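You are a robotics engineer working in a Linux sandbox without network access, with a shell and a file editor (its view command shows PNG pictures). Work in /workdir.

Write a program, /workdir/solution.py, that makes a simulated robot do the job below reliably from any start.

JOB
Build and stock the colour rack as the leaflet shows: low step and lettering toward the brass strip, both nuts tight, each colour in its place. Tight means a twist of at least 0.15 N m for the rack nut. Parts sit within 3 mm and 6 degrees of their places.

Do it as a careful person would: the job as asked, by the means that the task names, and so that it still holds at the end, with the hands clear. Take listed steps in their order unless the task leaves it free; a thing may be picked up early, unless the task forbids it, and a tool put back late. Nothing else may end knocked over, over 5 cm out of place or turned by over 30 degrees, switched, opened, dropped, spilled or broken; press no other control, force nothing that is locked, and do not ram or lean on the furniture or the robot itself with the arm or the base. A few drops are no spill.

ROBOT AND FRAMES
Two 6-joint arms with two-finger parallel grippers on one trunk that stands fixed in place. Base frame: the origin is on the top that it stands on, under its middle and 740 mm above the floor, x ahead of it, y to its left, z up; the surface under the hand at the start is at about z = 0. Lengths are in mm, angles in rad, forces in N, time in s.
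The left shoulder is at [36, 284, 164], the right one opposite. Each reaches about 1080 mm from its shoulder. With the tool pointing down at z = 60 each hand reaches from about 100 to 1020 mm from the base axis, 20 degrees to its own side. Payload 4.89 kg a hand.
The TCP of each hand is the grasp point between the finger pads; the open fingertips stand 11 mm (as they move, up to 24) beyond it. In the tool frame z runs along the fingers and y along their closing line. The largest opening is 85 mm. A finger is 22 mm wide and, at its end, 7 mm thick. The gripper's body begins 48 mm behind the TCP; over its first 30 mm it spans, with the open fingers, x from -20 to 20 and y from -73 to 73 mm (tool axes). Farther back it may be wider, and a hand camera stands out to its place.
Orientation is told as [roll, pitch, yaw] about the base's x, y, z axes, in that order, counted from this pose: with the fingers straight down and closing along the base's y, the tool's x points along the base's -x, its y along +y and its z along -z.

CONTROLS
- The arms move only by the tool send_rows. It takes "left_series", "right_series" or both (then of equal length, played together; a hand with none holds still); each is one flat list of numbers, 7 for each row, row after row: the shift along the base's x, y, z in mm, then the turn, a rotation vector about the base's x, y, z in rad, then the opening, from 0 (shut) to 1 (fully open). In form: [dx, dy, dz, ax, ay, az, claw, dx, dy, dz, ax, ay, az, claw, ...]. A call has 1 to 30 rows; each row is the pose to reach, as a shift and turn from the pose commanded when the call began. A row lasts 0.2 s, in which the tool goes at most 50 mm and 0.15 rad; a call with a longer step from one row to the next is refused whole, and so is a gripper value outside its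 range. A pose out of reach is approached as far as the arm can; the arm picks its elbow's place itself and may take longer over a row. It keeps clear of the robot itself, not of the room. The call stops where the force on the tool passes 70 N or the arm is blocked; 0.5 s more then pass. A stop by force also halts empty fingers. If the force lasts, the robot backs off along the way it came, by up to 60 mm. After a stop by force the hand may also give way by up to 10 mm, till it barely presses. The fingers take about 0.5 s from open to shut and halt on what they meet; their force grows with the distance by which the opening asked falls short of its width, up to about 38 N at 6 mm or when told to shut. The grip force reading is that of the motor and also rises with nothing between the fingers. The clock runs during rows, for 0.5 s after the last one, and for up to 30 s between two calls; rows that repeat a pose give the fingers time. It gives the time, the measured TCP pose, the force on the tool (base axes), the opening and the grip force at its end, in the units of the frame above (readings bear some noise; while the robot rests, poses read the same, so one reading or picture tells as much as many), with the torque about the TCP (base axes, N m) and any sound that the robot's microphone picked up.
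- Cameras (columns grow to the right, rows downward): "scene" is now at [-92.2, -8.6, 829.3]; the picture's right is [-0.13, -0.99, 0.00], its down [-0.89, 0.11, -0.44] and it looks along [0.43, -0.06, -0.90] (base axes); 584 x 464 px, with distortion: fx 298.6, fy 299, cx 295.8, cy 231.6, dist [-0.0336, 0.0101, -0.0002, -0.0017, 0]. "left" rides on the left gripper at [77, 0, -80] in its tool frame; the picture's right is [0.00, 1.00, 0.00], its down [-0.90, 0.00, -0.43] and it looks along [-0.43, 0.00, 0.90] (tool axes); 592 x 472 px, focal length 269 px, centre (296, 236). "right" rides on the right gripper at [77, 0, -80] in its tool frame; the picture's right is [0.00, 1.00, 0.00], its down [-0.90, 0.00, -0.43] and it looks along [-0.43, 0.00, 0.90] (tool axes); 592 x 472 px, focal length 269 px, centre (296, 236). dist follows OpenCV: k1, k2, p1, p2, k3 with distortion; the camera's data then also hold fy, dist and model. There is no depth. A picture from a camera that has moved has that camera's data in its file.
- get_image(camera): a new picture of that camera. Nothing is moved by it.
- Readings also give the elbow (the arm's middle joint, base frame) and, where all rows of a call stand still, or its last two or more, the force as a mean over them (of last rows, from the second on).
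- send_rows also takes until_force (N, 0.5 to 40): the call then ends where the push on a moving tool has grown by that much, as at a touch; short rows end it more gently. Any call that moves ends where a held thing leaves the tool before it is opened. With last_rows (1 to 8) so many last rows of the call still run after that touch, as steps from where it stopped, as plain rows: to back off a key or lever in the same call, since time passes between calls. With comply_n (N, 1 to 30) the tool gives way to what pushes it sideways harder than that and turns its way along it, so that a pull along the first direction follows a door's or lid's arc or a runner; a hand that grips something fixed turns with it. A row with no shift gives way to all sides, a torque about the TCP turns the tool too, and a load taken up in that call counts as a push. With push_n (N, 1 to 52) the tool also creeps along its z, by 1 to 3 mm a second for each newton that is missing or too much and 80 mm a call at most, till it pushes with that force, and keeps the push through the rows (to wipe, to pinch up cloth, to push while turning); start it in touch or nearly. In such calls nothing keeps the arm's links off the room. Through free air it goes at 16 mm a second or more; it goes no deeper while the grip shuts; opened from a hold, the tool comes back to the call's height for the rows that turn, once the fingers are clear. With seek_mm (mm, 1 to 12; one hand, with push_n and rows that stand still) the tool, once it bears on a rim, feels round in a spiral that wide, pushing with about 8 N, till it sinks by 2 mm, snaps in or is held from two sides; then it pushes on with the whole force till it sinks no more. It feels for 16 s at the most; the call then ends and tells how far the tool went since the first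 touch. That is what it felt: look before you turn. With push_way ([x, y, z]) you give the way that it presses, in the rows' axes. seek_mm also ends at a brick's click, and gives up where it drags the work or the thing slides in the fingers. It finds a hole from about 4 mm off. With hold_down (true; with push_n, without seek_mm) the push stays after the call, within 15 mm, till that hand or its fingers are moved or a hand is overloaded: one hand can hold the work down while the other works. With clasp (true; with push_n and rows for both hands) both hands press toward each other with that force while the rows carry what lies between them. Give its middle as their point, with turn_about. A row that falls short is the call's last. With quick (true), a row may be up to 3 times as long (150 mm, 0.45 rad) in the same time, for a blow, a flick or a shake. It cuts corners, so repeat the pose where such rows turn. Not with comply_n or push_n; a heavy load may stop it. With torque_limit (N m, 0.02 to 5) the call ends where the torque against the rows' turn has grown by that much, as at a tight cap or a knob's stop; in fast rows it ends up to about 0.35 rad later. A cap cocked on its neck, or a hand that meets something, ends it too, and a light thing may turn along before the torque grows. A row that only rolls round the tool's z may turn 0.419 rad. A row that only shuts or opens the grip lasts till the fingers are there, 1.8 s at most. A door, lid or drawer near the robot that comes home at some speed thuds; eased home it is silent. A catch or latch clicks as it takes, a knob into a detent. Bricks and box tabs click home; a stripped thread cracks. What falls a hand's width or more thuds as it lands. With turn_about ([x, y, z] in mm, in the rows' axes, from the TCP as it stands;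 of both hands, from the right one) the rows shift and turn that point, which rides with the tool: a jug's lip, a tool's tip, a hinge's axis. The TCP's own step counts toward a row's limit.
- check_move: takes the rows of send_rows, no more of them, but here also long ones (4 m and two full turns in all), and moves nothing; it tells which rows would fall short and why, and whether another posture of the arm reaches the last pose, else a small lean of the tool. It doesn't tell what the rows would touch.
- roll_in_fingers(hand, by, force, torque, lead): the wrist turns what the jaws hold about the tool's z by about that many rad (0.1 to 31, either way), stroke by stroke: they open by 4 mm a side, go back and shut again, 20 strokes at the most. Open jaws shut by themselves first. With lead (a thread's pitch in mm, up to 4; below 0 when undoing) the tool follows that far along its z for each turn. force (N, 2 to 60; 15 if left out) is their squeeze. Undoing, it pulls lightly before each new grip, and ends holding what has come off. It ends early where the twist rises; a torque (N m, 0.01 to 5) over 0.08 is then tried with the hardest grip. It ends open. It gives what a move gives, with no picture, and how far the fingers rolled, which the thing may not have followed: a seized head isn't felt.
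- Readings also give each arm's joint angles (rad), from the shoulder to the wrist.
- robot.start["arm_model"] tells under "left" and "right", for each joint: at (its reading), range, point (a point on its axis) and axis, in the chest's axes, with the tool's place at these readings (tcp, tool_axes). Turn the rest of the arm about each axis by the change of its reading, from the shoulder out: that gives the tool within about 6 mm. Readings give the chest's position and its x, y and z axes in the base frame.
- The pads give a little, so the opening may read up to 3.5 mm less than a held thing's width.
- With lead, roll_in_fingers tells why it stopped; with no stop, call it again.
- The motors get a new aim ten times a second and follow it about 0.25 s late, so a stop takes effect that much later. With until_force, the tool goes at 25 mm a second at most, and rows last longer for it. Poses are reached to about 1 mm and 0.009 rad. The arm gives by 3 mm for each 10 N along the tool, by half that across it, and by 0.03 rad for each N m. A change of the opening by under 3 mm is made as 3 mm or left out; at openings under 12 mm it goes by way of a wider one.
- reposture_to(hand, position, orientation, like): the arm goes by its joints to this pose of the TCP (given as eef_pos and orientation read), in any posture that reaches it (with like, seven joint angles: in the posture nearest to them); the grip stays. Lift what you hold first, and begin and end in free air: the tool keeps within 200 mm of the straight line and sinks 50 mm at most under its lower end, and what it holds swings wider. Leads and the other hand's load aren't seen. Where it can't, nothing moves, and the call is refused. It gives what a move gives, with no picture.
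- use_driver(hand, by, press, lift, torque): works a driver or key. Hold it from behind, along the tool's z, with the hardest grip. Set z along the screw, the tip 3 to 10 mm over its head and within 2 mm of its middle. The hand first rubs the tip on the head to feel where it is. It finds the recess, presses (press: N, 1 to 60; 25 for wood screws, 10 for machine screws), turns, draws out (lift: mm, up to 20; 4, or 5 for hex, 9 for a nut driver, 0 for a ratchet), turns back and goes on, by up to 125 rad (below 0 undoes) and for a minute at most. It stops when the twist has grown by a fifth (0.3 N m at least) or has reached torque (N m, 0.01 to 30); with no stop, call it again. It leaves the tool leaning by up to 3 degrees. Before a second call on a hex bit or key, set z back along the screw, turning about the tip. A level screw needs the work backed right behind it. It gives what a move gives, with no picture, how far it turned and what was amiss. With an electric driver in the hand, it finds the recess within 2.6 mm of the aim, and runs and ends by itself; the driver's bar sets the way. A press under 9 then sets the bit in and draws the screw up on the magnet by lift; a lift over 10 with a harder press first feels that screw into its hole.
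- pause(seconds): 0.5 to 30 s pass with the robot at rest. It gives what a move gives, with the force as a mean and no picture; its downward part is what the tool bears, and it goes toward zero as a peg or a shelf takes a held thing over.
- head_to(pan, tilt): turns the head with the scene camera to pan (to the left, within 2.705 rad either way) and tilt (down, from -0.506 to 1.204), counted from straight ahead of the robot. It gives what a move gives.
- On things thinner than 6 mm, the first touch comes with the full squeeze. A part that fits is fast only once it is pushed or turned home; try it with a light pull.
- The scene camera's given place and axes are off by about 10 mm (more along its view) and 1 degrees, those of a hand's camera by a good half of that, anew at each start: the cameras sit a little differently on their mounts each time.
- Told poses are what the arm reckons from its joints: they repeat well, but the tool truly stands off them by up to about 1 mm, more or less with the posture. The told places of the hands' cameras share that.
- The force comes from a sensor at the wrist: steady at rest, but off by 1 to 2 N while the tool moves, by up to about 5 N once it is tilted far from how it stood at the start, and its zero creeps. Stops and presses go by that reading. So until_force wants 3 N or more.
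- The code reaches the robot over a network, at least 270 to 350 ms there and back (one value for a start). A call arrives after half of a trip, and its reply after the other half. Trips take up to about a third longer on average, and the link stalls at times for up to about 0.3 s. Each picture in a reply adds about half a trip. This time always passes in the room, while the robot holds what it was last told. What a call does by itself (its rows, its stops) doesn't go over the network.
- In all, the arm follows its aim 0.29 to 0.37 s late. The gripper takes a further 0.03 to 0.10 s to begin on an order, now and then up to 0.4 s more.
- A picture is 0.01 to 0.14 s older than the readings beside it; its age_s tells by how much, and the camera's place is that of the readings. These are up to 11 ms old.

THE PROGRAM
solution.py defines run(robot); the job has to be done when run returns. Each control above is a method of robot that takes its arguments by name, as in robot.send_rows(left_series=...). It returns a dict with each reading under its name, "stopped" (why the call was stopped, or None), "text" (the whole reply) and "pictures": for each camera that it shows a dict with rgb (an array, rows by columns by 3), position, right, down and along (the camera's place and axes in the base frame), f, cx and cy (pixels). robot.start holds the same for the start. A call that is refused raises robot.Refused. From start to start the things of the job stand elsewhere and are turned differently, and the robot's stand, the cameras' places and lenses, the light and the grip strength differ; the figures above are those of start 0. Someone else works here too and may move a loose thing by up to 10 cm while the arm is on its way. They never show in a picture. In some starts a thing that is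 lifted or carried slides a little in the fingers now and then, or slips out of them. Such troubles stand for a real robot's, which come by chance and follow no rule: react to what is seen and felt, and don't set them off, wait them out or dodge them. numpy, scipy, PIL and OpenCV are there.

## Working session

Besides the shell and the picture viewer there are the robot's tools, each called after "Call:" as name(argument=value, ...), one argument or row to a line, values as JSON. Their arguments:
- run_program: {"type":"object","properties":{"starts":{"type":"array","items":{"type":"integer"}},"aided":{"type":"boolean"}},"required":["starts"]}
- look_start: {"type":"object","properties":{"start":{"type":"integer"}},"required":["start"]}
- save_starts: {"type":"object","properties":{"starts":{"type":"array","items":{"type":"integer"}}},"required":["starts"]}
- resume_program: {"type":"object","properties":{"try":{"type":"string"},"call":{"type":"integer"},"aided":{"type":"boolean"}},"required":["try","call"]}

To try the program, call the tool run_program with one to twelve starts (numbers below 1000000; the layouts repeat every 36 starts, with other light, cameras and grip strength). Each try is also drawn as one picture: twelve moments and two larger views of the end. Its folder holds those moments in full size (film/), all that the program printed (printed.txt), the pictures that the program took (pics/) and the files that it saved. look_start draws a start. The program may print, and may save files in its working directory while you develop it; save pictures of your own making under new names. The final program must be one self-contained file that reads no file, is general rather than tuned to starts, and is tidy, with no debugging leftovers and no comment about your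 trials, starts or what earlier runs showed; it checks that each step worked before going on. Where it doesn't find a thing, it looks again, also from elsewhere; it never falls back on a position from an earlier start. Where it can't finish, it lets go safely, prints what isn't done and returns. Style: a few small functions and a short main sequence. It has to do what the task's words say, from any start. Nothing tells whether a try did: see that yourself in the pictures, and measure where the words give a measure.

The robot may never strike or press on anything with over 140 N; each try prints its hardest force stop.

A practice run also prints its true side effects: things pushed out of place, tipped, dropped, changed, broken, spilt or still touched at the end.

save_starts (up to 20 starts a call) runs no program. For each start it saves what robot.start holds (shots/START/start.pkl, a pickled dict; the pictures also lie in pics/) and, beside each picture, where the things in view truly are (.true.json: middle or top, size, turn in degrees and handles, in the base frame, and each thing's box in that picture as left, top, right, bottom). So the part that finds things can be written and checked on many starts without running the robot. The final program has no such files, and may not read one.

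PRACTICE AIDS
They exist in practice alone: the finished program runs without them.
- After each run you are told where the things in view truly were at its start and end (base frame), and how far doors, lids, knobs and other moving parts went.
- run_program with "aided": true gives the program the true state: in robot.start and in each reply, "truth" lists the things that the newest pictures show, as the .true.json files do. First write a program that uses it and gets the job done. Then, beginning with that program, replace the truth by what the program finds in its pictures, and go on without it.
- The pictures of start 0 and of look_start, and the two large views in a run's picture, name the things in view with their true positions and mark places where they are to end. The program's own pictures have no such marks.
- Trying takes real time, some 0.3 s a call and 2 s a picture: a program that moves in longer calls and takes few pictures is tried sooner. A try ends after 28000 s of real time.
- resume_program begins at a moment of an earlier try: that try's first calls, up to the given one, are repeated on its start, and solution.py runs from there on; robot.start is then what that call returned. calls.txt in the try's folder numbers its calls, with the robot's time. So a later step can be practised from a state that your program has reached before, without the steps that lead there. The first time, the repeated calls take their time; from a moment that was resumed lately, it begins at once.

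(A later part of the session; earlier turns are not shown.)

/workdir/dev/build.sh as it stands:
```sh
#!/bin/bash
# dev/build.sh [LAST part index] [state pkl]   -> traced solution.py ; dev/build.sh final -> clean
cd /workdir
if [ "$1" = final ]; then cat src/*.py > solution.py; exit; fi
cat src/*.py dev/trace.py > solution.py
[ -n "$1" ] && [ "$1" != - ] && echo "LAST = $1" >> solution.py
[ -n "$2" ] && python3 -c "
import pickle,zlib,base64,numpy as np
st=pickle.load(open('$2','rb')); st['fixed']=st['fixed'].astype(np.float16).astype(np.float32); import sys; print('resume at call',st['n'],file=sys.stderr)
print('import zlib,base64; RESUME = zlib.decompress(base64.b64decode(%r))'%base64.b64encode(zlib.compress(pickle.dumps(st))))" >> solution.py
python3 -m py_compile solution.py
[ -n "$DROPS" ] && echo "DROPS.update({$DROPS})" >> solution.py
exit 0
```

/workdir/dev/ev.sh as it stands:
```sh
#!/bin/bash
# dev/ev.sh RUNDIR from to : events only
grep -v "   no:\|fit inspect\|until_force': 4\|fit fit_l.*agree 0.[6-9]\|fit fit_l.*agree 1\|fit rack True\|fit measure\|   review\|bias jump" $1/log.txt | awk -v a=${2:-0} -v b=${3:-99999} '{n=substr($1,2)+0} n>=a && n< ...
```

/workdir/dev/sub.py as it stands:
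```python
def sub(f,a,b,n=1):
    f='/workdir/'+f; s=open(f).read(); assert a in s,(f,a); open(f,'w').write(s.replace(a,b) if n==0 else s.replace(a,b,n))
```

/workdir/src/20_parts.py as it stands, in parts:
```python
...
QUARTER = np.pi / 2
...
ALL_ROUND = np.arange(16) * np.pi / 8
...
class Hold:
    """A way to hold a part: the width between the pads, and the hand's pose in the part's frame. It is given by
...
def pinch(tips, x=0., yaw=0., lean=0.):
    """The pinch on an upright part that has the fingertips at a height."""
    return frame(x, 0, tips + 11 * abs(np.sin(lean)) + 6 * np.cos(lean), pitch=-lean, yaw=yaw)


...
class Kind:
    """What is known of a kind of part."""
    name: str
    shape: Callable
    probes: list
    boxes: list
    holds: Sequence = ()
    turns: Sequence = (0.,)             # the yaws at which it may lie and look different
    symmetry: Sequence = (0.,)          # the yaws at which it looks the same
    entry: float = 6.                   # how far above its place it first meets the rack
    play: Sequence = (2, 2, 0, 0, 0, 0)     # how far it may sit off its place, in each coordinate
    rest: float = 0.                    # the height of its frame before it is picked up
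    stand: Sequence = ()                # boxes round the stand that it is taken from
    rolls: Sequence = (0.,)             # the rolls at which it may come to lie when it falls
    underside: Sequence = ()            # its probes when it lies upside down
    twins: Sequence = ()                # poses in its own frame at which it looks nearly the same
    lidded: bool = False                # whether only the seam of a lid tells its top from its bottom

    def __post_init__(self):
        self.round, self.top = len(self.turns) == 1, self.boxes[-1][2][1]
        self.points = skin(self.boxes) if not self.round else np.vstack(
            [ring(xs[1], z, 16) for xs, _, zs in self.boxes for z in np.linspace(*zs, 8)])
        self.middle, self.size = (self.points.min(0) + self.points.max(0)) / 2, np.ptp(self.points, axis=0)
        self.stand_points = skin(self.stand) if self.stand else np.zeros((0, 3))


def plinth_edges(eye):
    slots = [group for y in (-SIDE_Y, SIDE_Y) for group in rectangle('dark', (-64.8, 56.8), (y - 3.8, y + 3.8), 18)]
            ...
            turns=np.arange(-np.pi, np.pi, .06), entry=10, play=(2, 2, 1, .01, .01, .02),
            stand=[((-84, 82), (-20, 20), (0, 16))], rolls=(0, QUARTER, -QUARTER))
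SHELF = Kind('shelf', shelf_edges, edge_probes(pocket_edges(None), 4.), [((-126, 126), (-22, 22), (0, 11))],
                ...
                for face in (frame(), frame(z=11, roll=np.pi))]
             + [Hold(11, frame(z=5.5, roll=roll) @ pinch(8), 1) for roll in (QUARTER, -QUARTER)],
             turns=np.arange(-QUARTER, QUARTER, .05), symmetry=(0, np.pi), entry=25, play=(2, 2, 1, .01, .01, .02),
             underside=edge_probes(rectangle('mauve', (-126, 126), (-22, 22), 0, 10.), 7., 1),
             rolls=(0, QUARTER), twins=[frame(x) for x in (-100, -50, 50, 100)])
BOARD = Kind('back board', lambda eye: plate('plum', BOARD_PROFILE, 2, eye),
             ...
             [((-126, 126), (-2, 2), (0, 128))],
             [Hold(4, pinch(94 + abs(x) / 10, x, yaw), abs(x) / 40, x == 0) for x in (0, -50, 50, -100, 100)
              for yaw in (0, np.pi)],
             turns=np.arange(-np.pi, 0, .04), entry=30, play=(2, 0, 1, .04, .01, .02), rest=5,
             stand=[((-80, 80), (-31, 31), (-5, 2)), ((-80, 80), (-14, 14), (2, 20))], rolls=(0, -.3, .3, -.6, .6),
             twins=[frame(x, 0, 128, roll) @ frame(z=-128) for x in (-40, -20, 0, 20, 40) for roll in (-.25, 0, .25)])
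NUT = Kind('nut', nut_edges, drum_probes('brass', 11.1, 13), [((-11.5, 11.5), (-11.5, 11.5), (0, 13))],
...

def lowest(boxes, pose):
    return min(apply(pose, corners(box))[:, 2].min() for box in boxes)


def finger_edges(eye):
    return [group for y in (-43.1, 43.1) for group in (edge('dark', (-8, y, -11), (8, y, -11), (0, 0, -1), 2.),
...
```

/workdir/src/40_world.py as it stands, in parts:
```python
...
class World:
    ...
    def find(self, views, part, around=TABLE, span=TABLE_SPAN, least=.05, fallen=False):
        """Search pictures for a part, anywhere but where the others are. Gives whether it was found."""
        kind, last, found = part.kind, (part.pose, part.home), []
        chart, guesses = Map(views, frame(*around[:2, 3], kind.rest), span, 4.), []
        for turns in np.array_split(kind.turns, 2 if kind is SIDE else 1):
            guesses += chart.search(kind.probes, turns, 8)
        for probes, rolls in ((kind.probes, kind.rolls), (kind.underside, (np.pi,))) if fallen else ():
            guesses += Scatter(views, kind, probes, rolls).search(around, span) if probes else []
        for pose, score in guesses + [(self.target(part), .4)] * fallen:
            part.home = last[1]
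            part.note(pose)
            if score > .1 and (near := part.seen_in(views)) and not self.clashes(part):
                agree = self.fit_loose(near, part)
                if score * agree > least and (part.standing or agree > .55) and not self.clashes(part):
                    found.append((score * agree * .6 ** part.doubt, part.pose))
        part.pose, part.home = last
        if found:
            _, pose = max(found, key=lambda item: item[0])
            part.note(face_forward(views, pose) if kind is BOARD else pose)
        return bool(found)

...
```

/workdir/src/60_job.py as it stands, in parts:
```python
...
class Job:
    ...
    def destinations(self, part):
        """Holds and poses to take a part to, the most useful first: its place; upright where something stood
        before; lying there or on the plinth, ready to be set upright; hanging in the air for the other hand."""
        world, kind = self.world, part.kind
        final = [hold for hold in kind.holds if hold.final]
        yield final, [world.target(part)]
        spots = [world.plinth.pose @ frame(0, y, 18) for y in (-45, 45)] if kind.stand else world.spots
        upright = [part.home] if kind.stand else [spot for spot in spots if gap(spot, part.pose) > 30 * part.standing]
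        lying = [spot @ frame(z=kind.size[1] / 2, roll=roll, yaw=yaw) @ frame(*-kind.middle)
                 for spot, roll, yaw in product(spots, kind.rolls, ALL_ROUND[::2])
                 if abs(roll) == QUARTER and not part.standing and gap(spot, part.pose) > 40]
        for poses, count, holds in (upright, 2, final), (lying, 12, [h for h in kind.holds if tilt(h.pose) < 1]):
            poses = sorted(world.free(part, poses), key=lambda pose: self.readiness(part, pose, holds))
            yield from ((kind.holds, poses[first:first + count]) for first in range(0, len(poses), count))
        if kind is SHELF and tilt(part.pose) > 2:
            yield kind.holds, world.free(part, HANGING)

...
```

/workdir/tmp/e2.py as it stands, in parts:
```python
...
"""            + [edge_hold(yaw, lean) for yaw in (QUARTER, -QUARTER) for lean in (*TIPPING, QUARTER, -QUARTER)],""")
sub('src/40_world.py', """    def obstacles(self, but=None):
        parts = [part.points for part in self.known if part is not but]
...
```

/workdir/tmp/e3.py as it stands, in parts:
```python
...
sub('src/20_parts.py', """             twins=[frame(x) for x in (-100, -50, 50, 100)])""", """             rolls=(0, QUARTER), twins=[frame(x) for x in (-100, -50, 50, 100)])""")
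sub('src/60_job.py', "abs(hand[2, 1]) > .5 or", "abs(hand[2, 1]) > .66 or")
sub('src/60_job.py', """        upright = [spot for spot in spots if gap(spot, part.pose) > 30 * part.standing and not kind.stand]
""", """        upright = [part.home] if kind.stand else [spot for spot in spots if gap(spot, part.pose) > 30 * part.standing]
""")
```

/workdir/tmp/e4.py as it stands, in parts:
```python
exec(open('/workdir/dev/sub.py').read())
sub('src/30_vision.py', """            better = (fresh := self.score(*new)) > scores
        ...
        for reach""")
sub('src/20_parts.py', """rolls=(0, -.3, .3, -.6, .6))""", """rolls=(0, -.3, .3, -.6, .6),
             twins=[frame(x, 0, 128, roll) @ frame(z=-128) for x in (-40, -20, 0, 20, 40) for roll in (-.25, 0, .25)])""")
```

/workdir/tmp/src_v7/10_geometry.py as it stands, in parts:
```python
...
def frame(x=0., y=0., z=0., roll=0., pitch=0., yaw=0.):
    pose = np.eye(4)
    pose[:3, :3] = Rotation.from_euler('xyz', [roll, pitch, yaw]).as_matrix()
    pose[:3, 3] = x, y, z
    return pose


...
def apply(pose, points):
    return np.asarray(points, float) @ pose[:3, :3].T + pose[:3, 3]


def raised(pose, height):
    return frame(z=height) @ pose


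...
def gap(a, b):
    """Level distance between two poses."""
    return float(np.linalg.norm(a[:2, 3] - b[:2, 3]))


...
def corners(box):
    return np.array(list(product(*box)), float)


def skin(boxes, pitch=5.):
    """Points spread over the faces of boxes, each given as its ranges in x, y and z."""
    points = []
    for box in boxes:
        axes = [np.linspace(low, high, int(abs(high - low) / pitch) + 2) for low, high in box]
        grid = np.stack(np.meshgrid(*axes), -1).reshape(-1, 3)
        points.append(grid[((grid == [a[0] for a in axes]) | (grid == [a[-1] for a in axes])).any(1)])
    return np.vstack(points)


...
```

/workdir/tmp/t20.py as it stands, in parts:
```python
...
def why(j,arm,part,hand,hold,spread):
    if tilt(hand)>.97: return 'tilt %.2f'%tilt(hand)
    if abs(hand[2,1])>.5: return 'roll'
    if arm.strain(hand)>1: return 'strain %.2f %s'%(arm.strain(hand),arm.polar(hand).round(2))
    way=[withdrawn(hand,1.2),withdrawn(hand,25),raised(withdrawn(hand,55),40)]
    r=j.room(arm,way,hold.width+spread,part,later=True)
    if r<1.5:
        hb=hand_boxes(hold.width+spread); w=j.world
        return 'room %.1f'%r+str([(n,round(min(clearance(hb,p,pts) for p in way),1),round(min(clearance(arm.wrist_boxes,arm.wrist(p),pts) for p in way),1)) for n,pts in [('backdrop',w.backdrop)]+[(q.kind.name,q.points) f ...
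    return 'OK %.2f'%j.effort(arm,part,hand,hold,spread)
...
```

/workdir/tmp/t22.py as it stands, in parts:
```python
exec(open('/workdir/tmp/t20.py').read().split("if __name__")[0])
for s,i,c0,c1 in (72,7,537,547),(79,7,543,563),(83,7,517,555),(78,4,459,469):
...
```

```bash
cd /workdir; cat > tmp/e5.py <<'E'
exec(open('/workdir/dev/sub.py').read())
sub('src/20_parts.py', """rolls=(0, -.3, .3, -.6, .6),
             twins=[frame(x, 0, 128, roll) @ frame(z=-128) for x in (-40, -20, 0, 20, 40) for roll in (-.25, 0, .25)])""", """rolls=(0, -.3, .3, -.6, .6))""")
sub('src/20_parts.py', """             [Hold(4, pinch(94 + abs(x) / 10, x, yaw), abs(x) / 40, x == 0) for x in (0, -50, 50, -100, 100)
              for yaw in (0, np.pi)],
""", """             [Hold(4, pinch(94, x, yaw), abs(x) / 10) for x in (0, -25, 25, -50, 50, -80, 80) for yaw in (0, np.pi)],
""")
sub('src/20_parts.py', """             + [Hold(11, frame(z=5.5, roll=roll) @ pinch(8), 1) for roll in (QUARTER, -QUARTER)],
""", """             + [Hold(11, frame(z=5.5, roll=QUARTER) @ pinch(6, yaw=yaw)) for yaw in (0, np.pi)],
""")
sub('src/20_parts.py', """             rolls=(0, QUARTER), twins=[frame(x)""", """             rolls=(0, QUARTER), lays=(1.1,), twins=[frame(x)""")
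sub('src/20_parts.py', """    underside: Sequence = ()  """, """    lays: Sequence = (QUARTER,)         # the rolls at which it may be laid down for another grip
    underside: Sequence = ()  """)
sub('src/20_parts.py', """rolls=(0, QUARTER, -QUARTER))""", """rolls=(0, QUARTER, -QUARTER), lays=(QUARTER, -QUARTER))""")
sub('src/20_parts.py', """rolls=(0, -.3, .3, -.6, .6))""", """rolls=(0, -.3, .3, -.6, .6),
             lays=())""")
sub('src/20_parts.py', """        self.stand_points = skin(self.stand) if self.stand else np.zeros((0, 3))
""", """        self.stand_points = skin(self.stand) if self.stand else np.zeros((0, 3))
        turned = [frame(roll=roll, yaw=yaw) @ frame(*-self.middle) for roll in self.lays for yaw in ALL_ROUND[::2]]
        self.lying = [raised(pose, -lowest(self.boxes, pose)) for pose in turned]
""")
sub('src/20_parts.py', """def lowest(boxes, pose):
    return min(apply(pose, corners(box))[:, 2].min() for box in boxes)


""", "")
sub('src/10_geometry.py', """def skin(boxes, pitch=5.):""", """def lowest(boxes, pose):
    return min(apply(pose, corners(box))[:, 2].min() for box in boxes)


def skin(boxes, pitch=5.):""")
sub('src/60_job.py', """        upright = [part.home] if kind.stand else [spot for spot in spots if gap(spot, part.pose) > 30 * part.standing]
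        lying = [spot @ frame(z=kind.size[1] / 2, roll=roll, yaw=yaw) @ frame(*-kind.middle)
                 for spot, roll, yaw in product(spots, kind.rolls, ALL_ROUND[::2])
                 if abs(roll) == QUARTER and not part.standing and gap(spot, part.pose) > 40]
""", """        upright = [spot for spot in spots if gap(spot, part.pose) > 30 * part.standing and not kind.stand]
        lying = [spot @ pose for spot, pose in product(spots, kind.lying)
                 if not part.standing and gap(spot, part.pose) > 40 * kind.round]
""")
sub('tmp/t20.py', ">.5: return 'roll'", ">.66: return 'roll'")
E
python3 tmp/e5.py; python3 tmp/t22.py; cat dev/mkstate.py
```

```text
72 True [453.818 -70.749  68.964] tilt 2 yaw -87 truth [467.0, -72.0, 63.0] 11 -87.0 4s agree 0.31
   4 11.4 right 12 [ 456.042 -150.739  123.582    0.033    0.      -1.52 ] -> [449.054 -84.623 194.081   0.      0.     -1.565]
   4 11.4 right 13 [ 456.042 -150.739  123.582   -0.033   -0.       1.621] -> [449.054 -84.623 194.081   0.      0.      1.576]
   4 11.5 left 12 [ 456.042 -150.739  123.582    0.033    0.      -1.52 ] -> [449.054 -84.623 194.081   0.      0.     -1.565]
79 True [ 510.055 -171.955   59.25 ] tilt 28 yaw -86 truth [511.0, -171.0, 57.0] 28 -86.0 4s agree 0.62
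   8 7.7 right 8 [ 487.727 -223.667  107.352    0.491    0.002   -1.503] -> [ 474.584 -119.881  193.55     0.       0.      -1.569]
   8 7.7 right 9 [ 487.727 -223.667  107.352   -0.491   -0.002    1.638] -> [ 474.584 -119.881  193.55     0.       0.       1.573]
   8 8.0 left 8 [ 487.727 -223.667  107.352    0.491    0.002   -1.503] -> [ 474.584 -119.881  193.55     0.       0.      -1.569]
83 True [ 555.383 -145.76    52.599] tilt 39 yaw -90 truth [554.0, -146.0, 50.0] 39 -90.0 4s agree 0.83
["room 0.0[('backdrop', 0.0, 0.0)]", "room 0.0[('backdrop', 0.0, 0.0)]", "room 0.0[('backdrop', 0.0, 0.0)]", "room 0.0[('backdrop', 0.0, 0.0)]", "room 0.0[('backdrop', 0.0, 0.0)]", "room 0.0[('backdrop', 0.0, 0.0)]", "room 0.0[('backdrop', 0.0, 0.0)]", "room 0.0[('backdrop', 0.0, 0.0)]", "room 0.0[('backdrop', 0.0, 0.0)]", "room 0.0[('backdrop', 0.0, 0.0)]", "room 0.0[('backdrop', 0.0, 0.0)]", "room 0.0[('backdrop', 0.0, 0.0)]", "room 0.0[('backdrop', 0.0, 0.0)]", "room 0.0[('backdrop', 0.0, 0.0)]"]
['strain 1.09 [ -0.69 887.9  281.75  -0.69   0.01  -', 'strain 1.09 [ -0.69 887.9  281.75   0.69  -0.01   ', 'strain 1.00 [ -0.67 872.1  281.88  -0.69   0.01  -', 'strain 1.00 [ -0.67 872.1  281.88   0.69  -0.01   ', 'strain 1.18 [ -0.71 904.11 281.62  -0.69   0.01  -', 'strain 1.18 [ -0.71 904.11 281.62   0.69  -0.01   ', "room 0.0[('backdrop', 0.0, 0.0)]", "room 0.0[('backdrop', 0.0, 0.0)]", 'strain 1.27 [ -0.73 920.72 281.49  -0.69   0.01  -', 'strain 1.27 [ -0.73 920.72 281.49   0.69  -0.01   ', "room 0.0[('backdrop', 0.0, 0.0)]", "room 0.0[('backdrop', 0.0, 0.0)]", 'strain 1.39 [ -0.76 941.14 281.34  -0.69   0.01  -', 'strain 1.39 [ -0.76 941.14 281.34   0.69  -0.01   ']
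78 True [ 303.411 -382.645   22.   ] tilt 90 yaw 9 truth [303.0, -383.0, 22.0] 90 9.0 5s agree 0.78
   8 15.2 right 30 [ 303.411 -382.645   52.75    -0.      -0.       0.164] -> [ 353.545 -302.157   49.506   -0.471    0.      -0.028]
   8 15.2 right 30 [ 303.411 -382.645   52.75    -0.      -0.       0.164] -> [ 354.598 -302.514   49.506   -0.471    0.      -0.028]
   8 15.3 left 30 [ 303.411 -382.645   52.75    -0.      -0.       0.164] -> [ 343.57  -305.961   49.506   -0.471    0.       0.757]
# dev/mkstate.py STATE CALL PARTINDEX x y z OUT [take-from x y]: state in which that part has just fallen near x y
exec(open('/workdir/dev/off.py').read())
st=pickle.load(open(sys.argv[1],'rb')); st['n']=int(sys.argv[2]); i=int(sys.argv[3]); P=[list(p) for p in st['poses']]
if len(sys.argv)>8:
    k=min((k for k in range(len(P)) if P[k][0]==P[i+1][0] and not P[k][3]),key=lambda k:np.hypot(*(P[k][2][:2,3]-np.array(sys.argv[8:10],float))))
    P[i+1][2],P[k][2]=P[k][2],P[i+1][2]; H=st['homes']; H[i],H[k-1]=H[k-1],H[i]
st['spots']=st.get('spots',[level(h) for h,p in zip(st['homes'][2:],P[3:]) if p[3] and p[0]!='back board'])+[level(P[i+1][2])]*(P[i+1][0] not in('side','back board'))
P[i+1][2]=frame(*map(float,sys.argv[4:7])); st['poses']=P; st['knocked']=[i]
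for a in st['arms']: a.pop('aim')
pickle.dump(st,open(sys.argv[7],'wb'))
```

```bash
cd /workdir; python3 - <<'E'
exec(open('/workdir/dev/sub.py').read())
sub('src/40_world.py', "found.append((score * agree * .6 ** part.doubt, part.pose))", "found.append((score * agree ** 2 * .5 ** part.doubt, part.pose))")
E
python3 dev/mkstate.py runs/054_start72/state07.pkl 535 7 468 -83 125 tmp/s72.pkl; python3 dev/mkstate.py runs/054_start79/state07.pkl 541 7 535 -210 184 tmp/s79.pkl;  python3 dev/mkstate.py runs/054_start78/state04.pkl 457 4 303 -358 238 tmp/s78.pkl; dev/build.sh 7 tmp/s72.pkl
```

```text
resume at call 535
```

Call:
resume_program(
  try="054_start72",
  call=535,
  aided=true,
)

```text
start 72: the program ran to its end; ended at 1624 s after 54 calls; force stops 0; side effects: none; picture: runs/055_start72/film.png
truly, at the start (base frame, mm): marble plinth middle [376.0, -5.0, 9.0], turned -90.0 degrees; stepped side middle [272.0, 231.0, 62.0], turned -84.0 degrees; stepped side middle [278.0, 179.0, 62.0], turned -84.0 degrees; rack shelf middle [294.0, -215.0, 6.0], turned -1.0 degrees; rack shelf middle [592.0, -329.0, 6.0], turned -85.0 degrees; rack shelf middle [297.0, -460.0, 6.0], turned 42.0 degrees; back board middle [494.0, -285.0, 69.0], turned -90.0 degrees; gold glitter pot middle [195.0, -8.0, 13.0], turned -155.0 degrees; pink glitter pot middle [270.0, -299.0, 13.0], turned -161.0 degrees; silver glitter pot middle [153.0, 163.0, 13.0], turned 66.0 degrees; teal glitter pot middle [448.0, 182.0, 13.0], turned 117.0 degrees; black powder jar middle [282.0, 441.0, 21.0], turned -134.0 degrees; beige powder jar middle [189.0, 307.0, 21.0], turned 95.0 degrees; purple powder jar middle [76.0, 57.0, 21.0], turned -98.0 degrees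; yellow powder jar middle [258.0, 362.0, 21.0], turned 25.0 degrees; red lacquer bottle middle [451.0, 267.0, 34.0], turned 9.0 degrees
truly, at the end (base frame, mm): marble plinth middle [376.0, -5.0, 9.0], turned -90.0 degrees; stepped side middle [379.0, -118.0, 64.0], turned -91.0 degrees; stepped side middle [379.0, 109.0, 64.0], turned -90.0 degrees; rack shelf middle [322.0, -5.0, 44.0], turned 90.0 degrees; rack shelf middle [368.0, -4.0, 72.0], turned -90.0 degrees; rack shelf middle [416.0, -5.0, 99.0], turned 90.0 degrees; back board middle [449.0, -5.0, 139.0], turned -90.0 degrees; gold glitter pot middle [195.0, -8.0, 13.0], turned -155.0 degrees; pink glitter pot middle [270.0, -299.0, 13.0], turned -161.0 degrees; silver glitter pot middle [153.0, 163.0, 13.0], turned 66.0 degrees; teal glitter pot middle [448.0, 182.0, 13.0], turned 117.0 degrees; black powder jar middle [282.0, 441.0, 21.0], turned -134.0 degrees; beige powder jar middle [189.0, 307.0, 21.0], turned 95.0 degrees; purple powder jar middle [76.0, 57.0, 21.0], turned -98.0 degrees; yellow powder jar middle [258.0, 362.0, 21.0], turned 25.0 degrees; red lacquer bottle middle [451.0, 267.0, 34.0], turned 9.0 degrees
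Stopped: dev stop.
Not in the rack: red bottle, orange bottle, green bottle, blue bottle, black jar, beige jar, purple jar, yellow jar, gold pot, pink pot, silver pot, teal pot
```

```bash
cd /workdir; W=170 dev/ev.sh $(ls -d runs/* | tail -1) | head -50; dev/build.sh 7 tmp/s79.pkl
```

```text
[535 0s] ==== part 7 back board
[544 1503s] find back board True (array([478.96, -72.46, 69.65]), 'tilt 0.40')
[553 1523s] fit fit_loose back board right agree 0.43 [ 0.18 -5.46 -0.84] [-75. -3. -0.]
[553 1523s] fit fit_level back board right agree 0.46 [-0.01 0.07 -0. ] [-0. 0. 0.]
[556 1538s] LOOKED back board [474.28 -72.79 66.73] tilt 19 truth (553, [467.0, -72.0, 63.0], -87.0, 11)
[560 1549s] plan right hand [ 460.68 -153.67 118.31 0.33 0. -1.52] w 4 goal [449.05 -84.62 194.08 0. 0. -1.57]
[566 1558s] picked, opening 4.0 F [-2.1, -2.2, -0.1]
[578 1592s] fit fit_held back board left agree 0.89 [-1.23 -0. -0.51] [ 0. -2. 0.]
[580 1600s] lower: True calls 2 [ 0.09 -0.6 1.31] F [-0.5, -0.3, -0.6]
[586 1610s] seated [0.86 0.76 0. 0. 0. 0.66]resume at call 541
```

Call:
resume_program(
  try="054_start79",
  call=541,
  aided=true,
)

```text
start 79: the program ran to its end; ended at 1628 s after 75 calls; force stops 0; side effects: none; picture: runs/056_start79/film.png
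truly, at the start (base frame, mm): marble plinth middle [401.0, -70.0, 9.0], turned -90.0 degrees; stepped side middle [339.0, 181.0, 62.0], turned -90.0 degrees; stepped side middle [339.0, 129.0, 62.0], turned -90.0 degrees; rack shelf middle [262.0, -256.0, 6.0], turned 5.0 degrees; rack shelf middle [276.0, -344.0, 6.0], turned 6.0 degrees; rack shelf middle [287.0, -491.0, 6.0], turned -167.0 degrees; back board middle [595.0, -348.0, 69.0], turned -110.0 degrees; gold glitter pot middle [246.0, -116.0, 13.0], turned -108.0 degrees; pink glitter pot middle [266.0, 2.0, 13.0], turned -151.0 degrees; silver glitter pot middle [144.0, 182.0, 13.0], turned 121.0 degrees; teal glitter pot middle [212.0, 1.0, 13.0], turned 16.0 degrees; black powder jar middle [175.0, 249.0, 21.0], turned -95.0 degrees; beige powder jar middle [293.0, 368.0, 21.0], turned -43.0 degrees; purple powder jar middle [503.0, 173.0, 21.0], turned -70.0 degrees; red lacquer bottle middle [380.0, 291.0, 34.0], turned 168.0 degrees; orange lacquer bottle middle [142.0, 41.0, 34.0], turned 118.0 degrees
truly, at the end (base frame, mm): marble plinth middle [401.0, -70.0, 9.0], turned -90.0 degrees; stepped side middle [405.0, -184.0, 64.0], turned -90.0 degrees; stepped side middle [403.0, 44.0, 64.0], turned -90.0 degrees; rack shelf middle [347.0, -70.0, 44.0], turned 90.0 degrees; rack shelf middle [394.0, -70.0, 72.0], turned 91.0 degrees; rack shelf middle [441.0, -69.0, 99.0], turned 91.0 degrees; back board middle [474.0, -69.0, 139.0], turned -90.0 degrees; gold glitter pot middle [246.0, -116.0, 13.0], turned -108.0 degrees; pink glitter pot middle [266.0, 2.0, 13.0], turned -151.0 degrees; silver glitter pot middle [144.0, 182.0, 13.0], turned 121.0 degrees; teal glitter pot middle [212.0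, 1.0, 13.0], turned 16.0 degrees; black powder jar middle [175.0, 249.0, 21.0], turned -95.0 degrees; beige powder jar middle [293.0, 368.0, 21.0], turned -43.0 degrees; purple powder jar middle [503.0, 173.0, 21.0], turned -70.0 degrees; yellow powder jar middle [103.0, 295.0, 21.0], turned 89.0 degrees; red lacquer bottle middle [380.0, 291.0, 34.0], turned 168.0 degrees
Stopped: dev stop.
Not in the rack: red bottle, orange bottle, green bottle, blue bottle, black jar, beige jar, purple jar, yellow jar, gold pot, pink pot, silver pot, teal pot
```

```bash
cd /workdir; W=170 dev/ev.sh $(ls -d runs/* | tail -1) | head -50; dev/build.sh 4 tmp/s78.pkl
```

```text
[541 0s] ==== part 7 back board
[555 1474s] find back board True (array([ 509.76, -171.43, 59.9 ]), 'tilt 0.48')
[569 1516s] fit fit_loose back board right agree 0.48 [ 0.13 -0.42 -0.77] [ 4. -0. -1.]
[569 1516s] fit fit_level back board right agree 0.48 [-0. 0.01 -0. ] [-0. 0. -0.]
[572 1529s] LOOKED back board [ 509.76 -171.55 59.03] tilt 28 truth (569, [511.0, -171.0, 57.0], -86.0, 28)
[576 1541s] plan right hand [ 487.6 -223.35 107.12 0.49 0. -1.5 ] w 4 goal [ 474.58 -119.88 193.55 0. 0. -1.57]
[582 1549s] picked, opening 4.0 F [-0.7, 0.1, -0.8]
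[595 1583s] fit fit_held back board left agree 0.71 [ 0.83 -0. -0.62] [-0. 3. -0.]
[601 1594s] CATCH [ 0.07 -0.99 12.61] F [-1.2, -0.1, -2.2] M [-0.02, -0.23, -0.01]
[602 1596s] RUB [-0.93 -0.19 12.81] F [-0.5, -5.8, 2.2] M [0.08, -0.25, 0.03]
[603 1598s] RUB [ 1.27 -0.79 11.81] F [-2.3, -6.2, 2.4] M [0.08, -0.06, 0.05]
[604 1600s] RUB [-0.63 0.51 13.21] F [-0.2, -8.8, 3.2] M [-0.1, -0.34, 0.01]
[605 1602s] RUB [-1.23 -0.69 10.71] F [0.8, -0.4, -2.5] M [-0.1, -0.39, 0.03]
[606 1604s] RUB [-1.53 -0.79 3.11] F [1.6, -3.5, -1.1] M [-0.31, -0.47, 0.0]
[607 1606s] RUB [ 0.97 -0.09 2.01] F [-1.1, -9.3, 1.5] M [-0.32, -0.24, 0.06]
[607 1606s] lower: True calls 8 [ 0.97 -0.09 2.01] F [-1.1, -9.3, 1.5]
[610 1611s] off course right [-0.9 2.4 -1.9] F [-1.2, -0.4, -2.0] bias [ 0.15 -0.28 0.17]
[613 1615s] seated [ 0.62 0.71 0. 0. 0. -0.36]resume at call 457
```

Call:
resume_program(
  try="054_start78",
  call=457,
  aided=true,
)

```text
start 78: the program ran to its end; ended at 1611 s after 327 calls; force stops 1, the hardest at 70 N; side effects: none; picture: runs/057_start78/film.png
truly, at the start (base frame, mm): marble plinth middle [330.0, -71.0, 9.0], turned -83.0 degrees; stepped side middle [266.0, 175.0, 62.0], turned -80.0 degrees; stepped side middle [275.0, 124.0, 62.0], turned -80.0 degrees; rack shelf middle [324.0, -259.0, 6.0], turned 2.0 degrees; rack shelf middle [286.0, -339.0, 6.0], turned 0.0 degrees; rack shelf middle [297.0, -410.0, 6.0], turned 1.0 degrees; back board middle [524.0, -308.0, 69.0], turned -72.0 degrees; gold glitter pot middle [408.0, 138.0, 13.0], turned -180.0 degrees; pink glitter pot middle [188.0, -1.0, 13.0], turned -25.0 degrees; silver glitter pot middle [150.0, -190.0, 13.0], turned -127.0 degrees; teal glitter pot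 middle [123.0, -97.0, 13.0], turned 115.0 degrees; black powder jar middle [206.0, 271.0, 21.0], turned -4.0 degrees; beige powder jar middle [229.0, 413.0, 21.0], turned -62.0 degrees; purple powder jar middle [439.0, 258.0, 21.0], turned 178.0 degrees; yellow powder jar middle [-9.0, 122.0, 21.0], turned -16.0 degrees; red lacquer bottle middle [258.0, 269.0, 34.0], turned -55.0 degrees
truly, at the end (base frame, mm): marble plinth middle [329.0, -71.0, 9.0], turned -83.0 degrees; stepped side middle [318.0, 43.0, 64.0], turned -83.0 degrees; stepped side middle [347.0, -184.0, 64.0], turned -83.0 degrees; rack shelf middle [276.0, -77.0, 44.0], turned 97.0 degrees; rack shelf middle [323.0, -72.0, 72.0], turned 97.0 degrees; rack shelf middle [370.0, -65.0, 100.0], turned 97.0 degrees; back board middle [524.0, -308.0, 69.0], turned -72.0 degrees; gold glitter pot middle [408.0, 138.0, 13.0], turned -180.0 degrees; pink glitter pot middle [188.0, -1.0, 13.0], turned -25.0 degrees; silver glitter pot middle [150.0, -190.0, 13.0], turned -127.0 degrees; teal glitter pot middle [123.0, -97.0, 13.0], turned 115.0 degrees; black powder jar middle [206.0, 271.0, 21.0], turned -4.0 degrees; beige powder jar middle [229.0, 413.0, 21.0], turned -62.0 degrees; purple powder jar middle [439.0, 258.0, 21.0], turned 178.0 degrees; yellow powder jar middle [-9.0, 122.0, 21.0], turned -16.0 degrees; red lacquer bottle middle [258.0, 269.0, 34.0], turned -55.0 degrees
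The shelf: it is not where it was seen.
The shelf: it is not where it was seen.
The shelf: the right hand did not arrive: stopped in row 3 (right hand): the force on the tool passed its limit at 70 N (the readings are from after the stop); the commanded pose is now the measured one.
The shelf: it is not where it was seen.
Stopped: dev stop.
Not in the rack: nut, nut, back board, red bottle, orange bottle, green bottle, blue bottle, black jar, beige jar, purple jar, yellow jar, gold pot, pink pot, silver pot, teal pot
```

```bash
cd /workdir; W=170 dev/ev.sh $(ls -d runs/* | tail -1) | head -50
```

```text
[457 0s] ==== part 4 shelf
[466 946s] find shelf False (array([ 303. , -358. , 243.5]), 'tilt 0.00')
[495 1011s] find shelf False (array([ 303. , -358. , 243.5]), 'tilt 0.00')
[495 1011s] find shelf True (array([ 301.73, -387.1 , 5.5 ]), 'tilt 0.00')
[497 1048s] LOOKED shelf [ 301.73 -387.1 5.5 ] tilt 0 truth (495, [303.0, -383.0, 22.0], 9.0, 90)
[535 1079s] plan right hand [ 341.23 -380.78 24.09 0. 0. 0.16] w 44 goal [364.77 -25.48 117.83 0. 0. 1.7 ]
[536 1079s] fit fit_level shelf right agree 0.15 [2.38 0.64 0. ] [ 0. 0. -41.]
[536 1079s] !! pick it is not where it was seen
[548 1100s] find silver pot False (array([ 149.62, -189.93, 13. ]), 'tilt 0.00')
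[548 1100s] find shelf False (array([ 301.73, -387.1 , 5.5 ]), 'tilt 0.00')
[577 1166s] find shelf False (array([ 301.73, -387.1 , 5.5 ]), 'tilt 0.00')
[577 1166s] find shelf True (array([ 354.91, -379.85, 5.5 ]), 'tilt 0.00')
[579 1203s] LOOKED shelf [ 354.91 -379.85 5.5 ] tilt 0 truth (577, [303.0, -383.0, 22.0], 9.0, 90)
[583 1216s] plan right hand [ 354.91 -379.85 24.09 0. 0. 0.16] w 44 goal [369.77 -65.17 117.83 0. 0. 1.7 ]
[584 1216s] fit fit_level shelf right agree 0.19 [ 1.1 -1.27 0. ] [0. 0. 8.]
[584 1216s] !! pick it is not where it was seen
[596 1237s] find silver pot False (array([ 149.62, -189.93, 13. ]), 'tilt 0.00')
[596 1237s] find shelf True (array([ 352.66, -379.37, 3.55]), 'tilt 0.02')
[598 1251s] LOOKED shelf [ 352.66 -379.37 3.55] tilt 1 truth (596, [303.0, -383.0, 22.0], 9.0, 90)
[602 1263s] plan right hand [ 352.84 -379.87 28.87 -0. 0.02 -1.4 ] w 18.4 goal [369.77 -65.17 124.57 0. 0. 0.13]
[603 1263s] fit fit_level shelf right agree 0.32 [-0.99 2.95 0. ] [-0. 0. -7.]
[604 1265s] send_rows {} z 67.6 F [-1.1, 0.0, 4.0] open 29.2 row 3 the force on the tool passed its limit at 70 N (the readings are from after the stop) {'stops so far': 
[604 1265s] !! pick the right hand did not arrive: row 3 the force on the tool passed its limit at 70 N (the readings are from after the stop)
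[605 1266s] send_rows {} z 67.5 F [-1.1, 0.2, 4.0] open 29.2 {'stops so far': '1, the hardest at 70 N'} 
[606 1267s] send_rows {} z 67.9 F [0.7, 0.2, 2.1] open 25.2 {'stops so far': '1, the hardest at 70 N'} 
[607 1269s] send_rows {} z 86.9 F [-0.3, -0.9, 0.5] open 25.2 {'stops so far': '1, the hardest at 70 N'} 
[609 1276s] send_rows {} z 330.6 F [0.2, 0.3, 0.9] open 85.2 {'stops so far': '1, the hardest at 70 N'} 
[610 1278s] send_rows {} z 332.5 F [-0.5, 0.2, 0.9] open 85.2 {'stops so far': '1, the hardest at 70 N'} 
[613 1283s] send_rows {} z 343.8 F [-0.4, -0.6, 0.1] open 85.2 {'stops so far': '1, the hardest at 70 N'} 
[616 1288s] send_rows {} z 341.8 F [-0.8, -0.6, 0.8] open 85.2 {'stops so far': '1, the hardest at 70 N'} 
[619 1292s] send_rows {} z 338.6 F [-0.7, 0.4, 0.6] open 85.2 {'stops so far': '1, the hardest at 70 N'} 
[622 1298s] send_rows {} z 318.1 F [-0.2, -0.4, 1.0] open 85.2 {'stops so far': '1, the hardest at 70 N'} 
[624 1306s] send_rows {} z 329.6 F [0.2, 0.8, 0.6] open 85.2 {'stops so far': '1, the hardest at 70 N'} 
[625 1313s] send_rows {} z 332.2 F [0.7, 1.0, 0.7] open 85.2 {'stops so far': '1, the hardest at 70 N'} 
[626 1315s] send_rows {} z 332.8 F [0.6, 1.6, 0.4] open 85.2 {'stops so far': '1, the hardest at 70 N'} 
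[629 1320s] send_rows {} z 344.4 F [0.4, 0.5, 1.1] open 85.2 {'stops so far': '1, the hardest at 70 N'} 
[632 1325s] send_rows {} z 342.1 F [0.1, 1.1, 0.1] open 85.2 {'stops so far': '1, the hardest at 70 N'} 
[635 1328s] send_rows {} z 338.9 F [0.6, 0.4, 1.2] open 85.2 {'stops so far': '1, the hardest at 70 N'} 
[636 1328s] find shelf False (array([ 351.67, -376.42, 3.55]), 'tilt 0.02')
[636 1328s] find shelf True (array([ 249.28, -395.75, 5.5 ]), 'tilt 0.00')
[638 1364s] send_rows {} z 317.9 F [0.4, 0.9, 0.8] open 85.2 {'stops so far': '1, the hardest at 70 N'} 
[638 1364s] LOOKED shelf [ 249.28 -395.75 5.5 ] tilt 0 truth (636, [297.0, -383.0, 22.0], 9.0, 90)
[691 1410s] send_rows {} z 278.4 F [-0.9, 0.0, 1.2] open 55.2 {'stops so far': '1, the hardest at 70 N'} 
[692 1412s] send_rows {} z 118.2 F [-0.8, 0.6, 1.0] open 55.2 {'stops so far': '1, the hardest at 70 N'} 
[692 1412s] plan right hand [ 253.25 -395.06 26.11 -0. 0.25 0.17] w 44 goal [369.27 -61.17 119.86 -0. 0.25 1.7 ]
[693 1412s] fit fit_level shelf right agree 0.22 [-1.39 -1.58 0. ] [ 0. 0. -25.]
[694 1414s] send_rows {} z 46.1 F [-0.5, 0.6, 0.7] open 55.2 {'stops so far': '1, the hardest at 70 N'} 
[695 1414s] fit fit_level shelf right agree 0.17 [0.07 0.44 0. ] [ 0. 0. 20.]
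[695 1414s] !! pick it is not where it was seen
[696 1416s] send_rows {} z 46.0 F [-0.9, 0.4, 0.8] open 55.2 {'stops so far': '1, the hardest at 70 N'} 
```

```bash
cd /workdir && wc -l src/*.py && cat dev/build.sh && cp -r src tmp/src_v8
```

```text
  133 src/10_geometry.py
  274 src/20_parts.py
  269 src/30_vision.py
  299 src/40_world.py
  197 src/50_arm.py
  566 src/60_job.py
 1738 total
#!/bin/bash
# dev/build.sh [LAST part index] [state pkl]   -> traced solution.py ; dev/build.sh final -> clean
cd /workdir
if [ "$1" = final ]; then cat src/*.py > solution.py; exit; fi
cat src/*.py dev/trace.py > solution.py
[ -n "$1" ] && [ "$1" != - ] && echo "LAST = $1" >> solution.py
[ -n "$2" ] && python3 -c "
import pickle,zlib,base64,numpy as np
st=pickle.load(open('$2','rb')); st['fixed']=st['fixed'].astype(np.float16).astype(np.float32); import sys; print('resume at call',st['n'],file=sys.stderr)
print('import zlib,base64; RESUME = zlib.decompress(base64.b64decode(%r))'%base64.b64encode(zlib.compress(pickle.dumps(st))))" >> solution.py
python3 -m py_compile solution.py
[ -n "$DROPS" ] && echo "DROPS.update({$DROPS})" >> solution.py
exit 0
```

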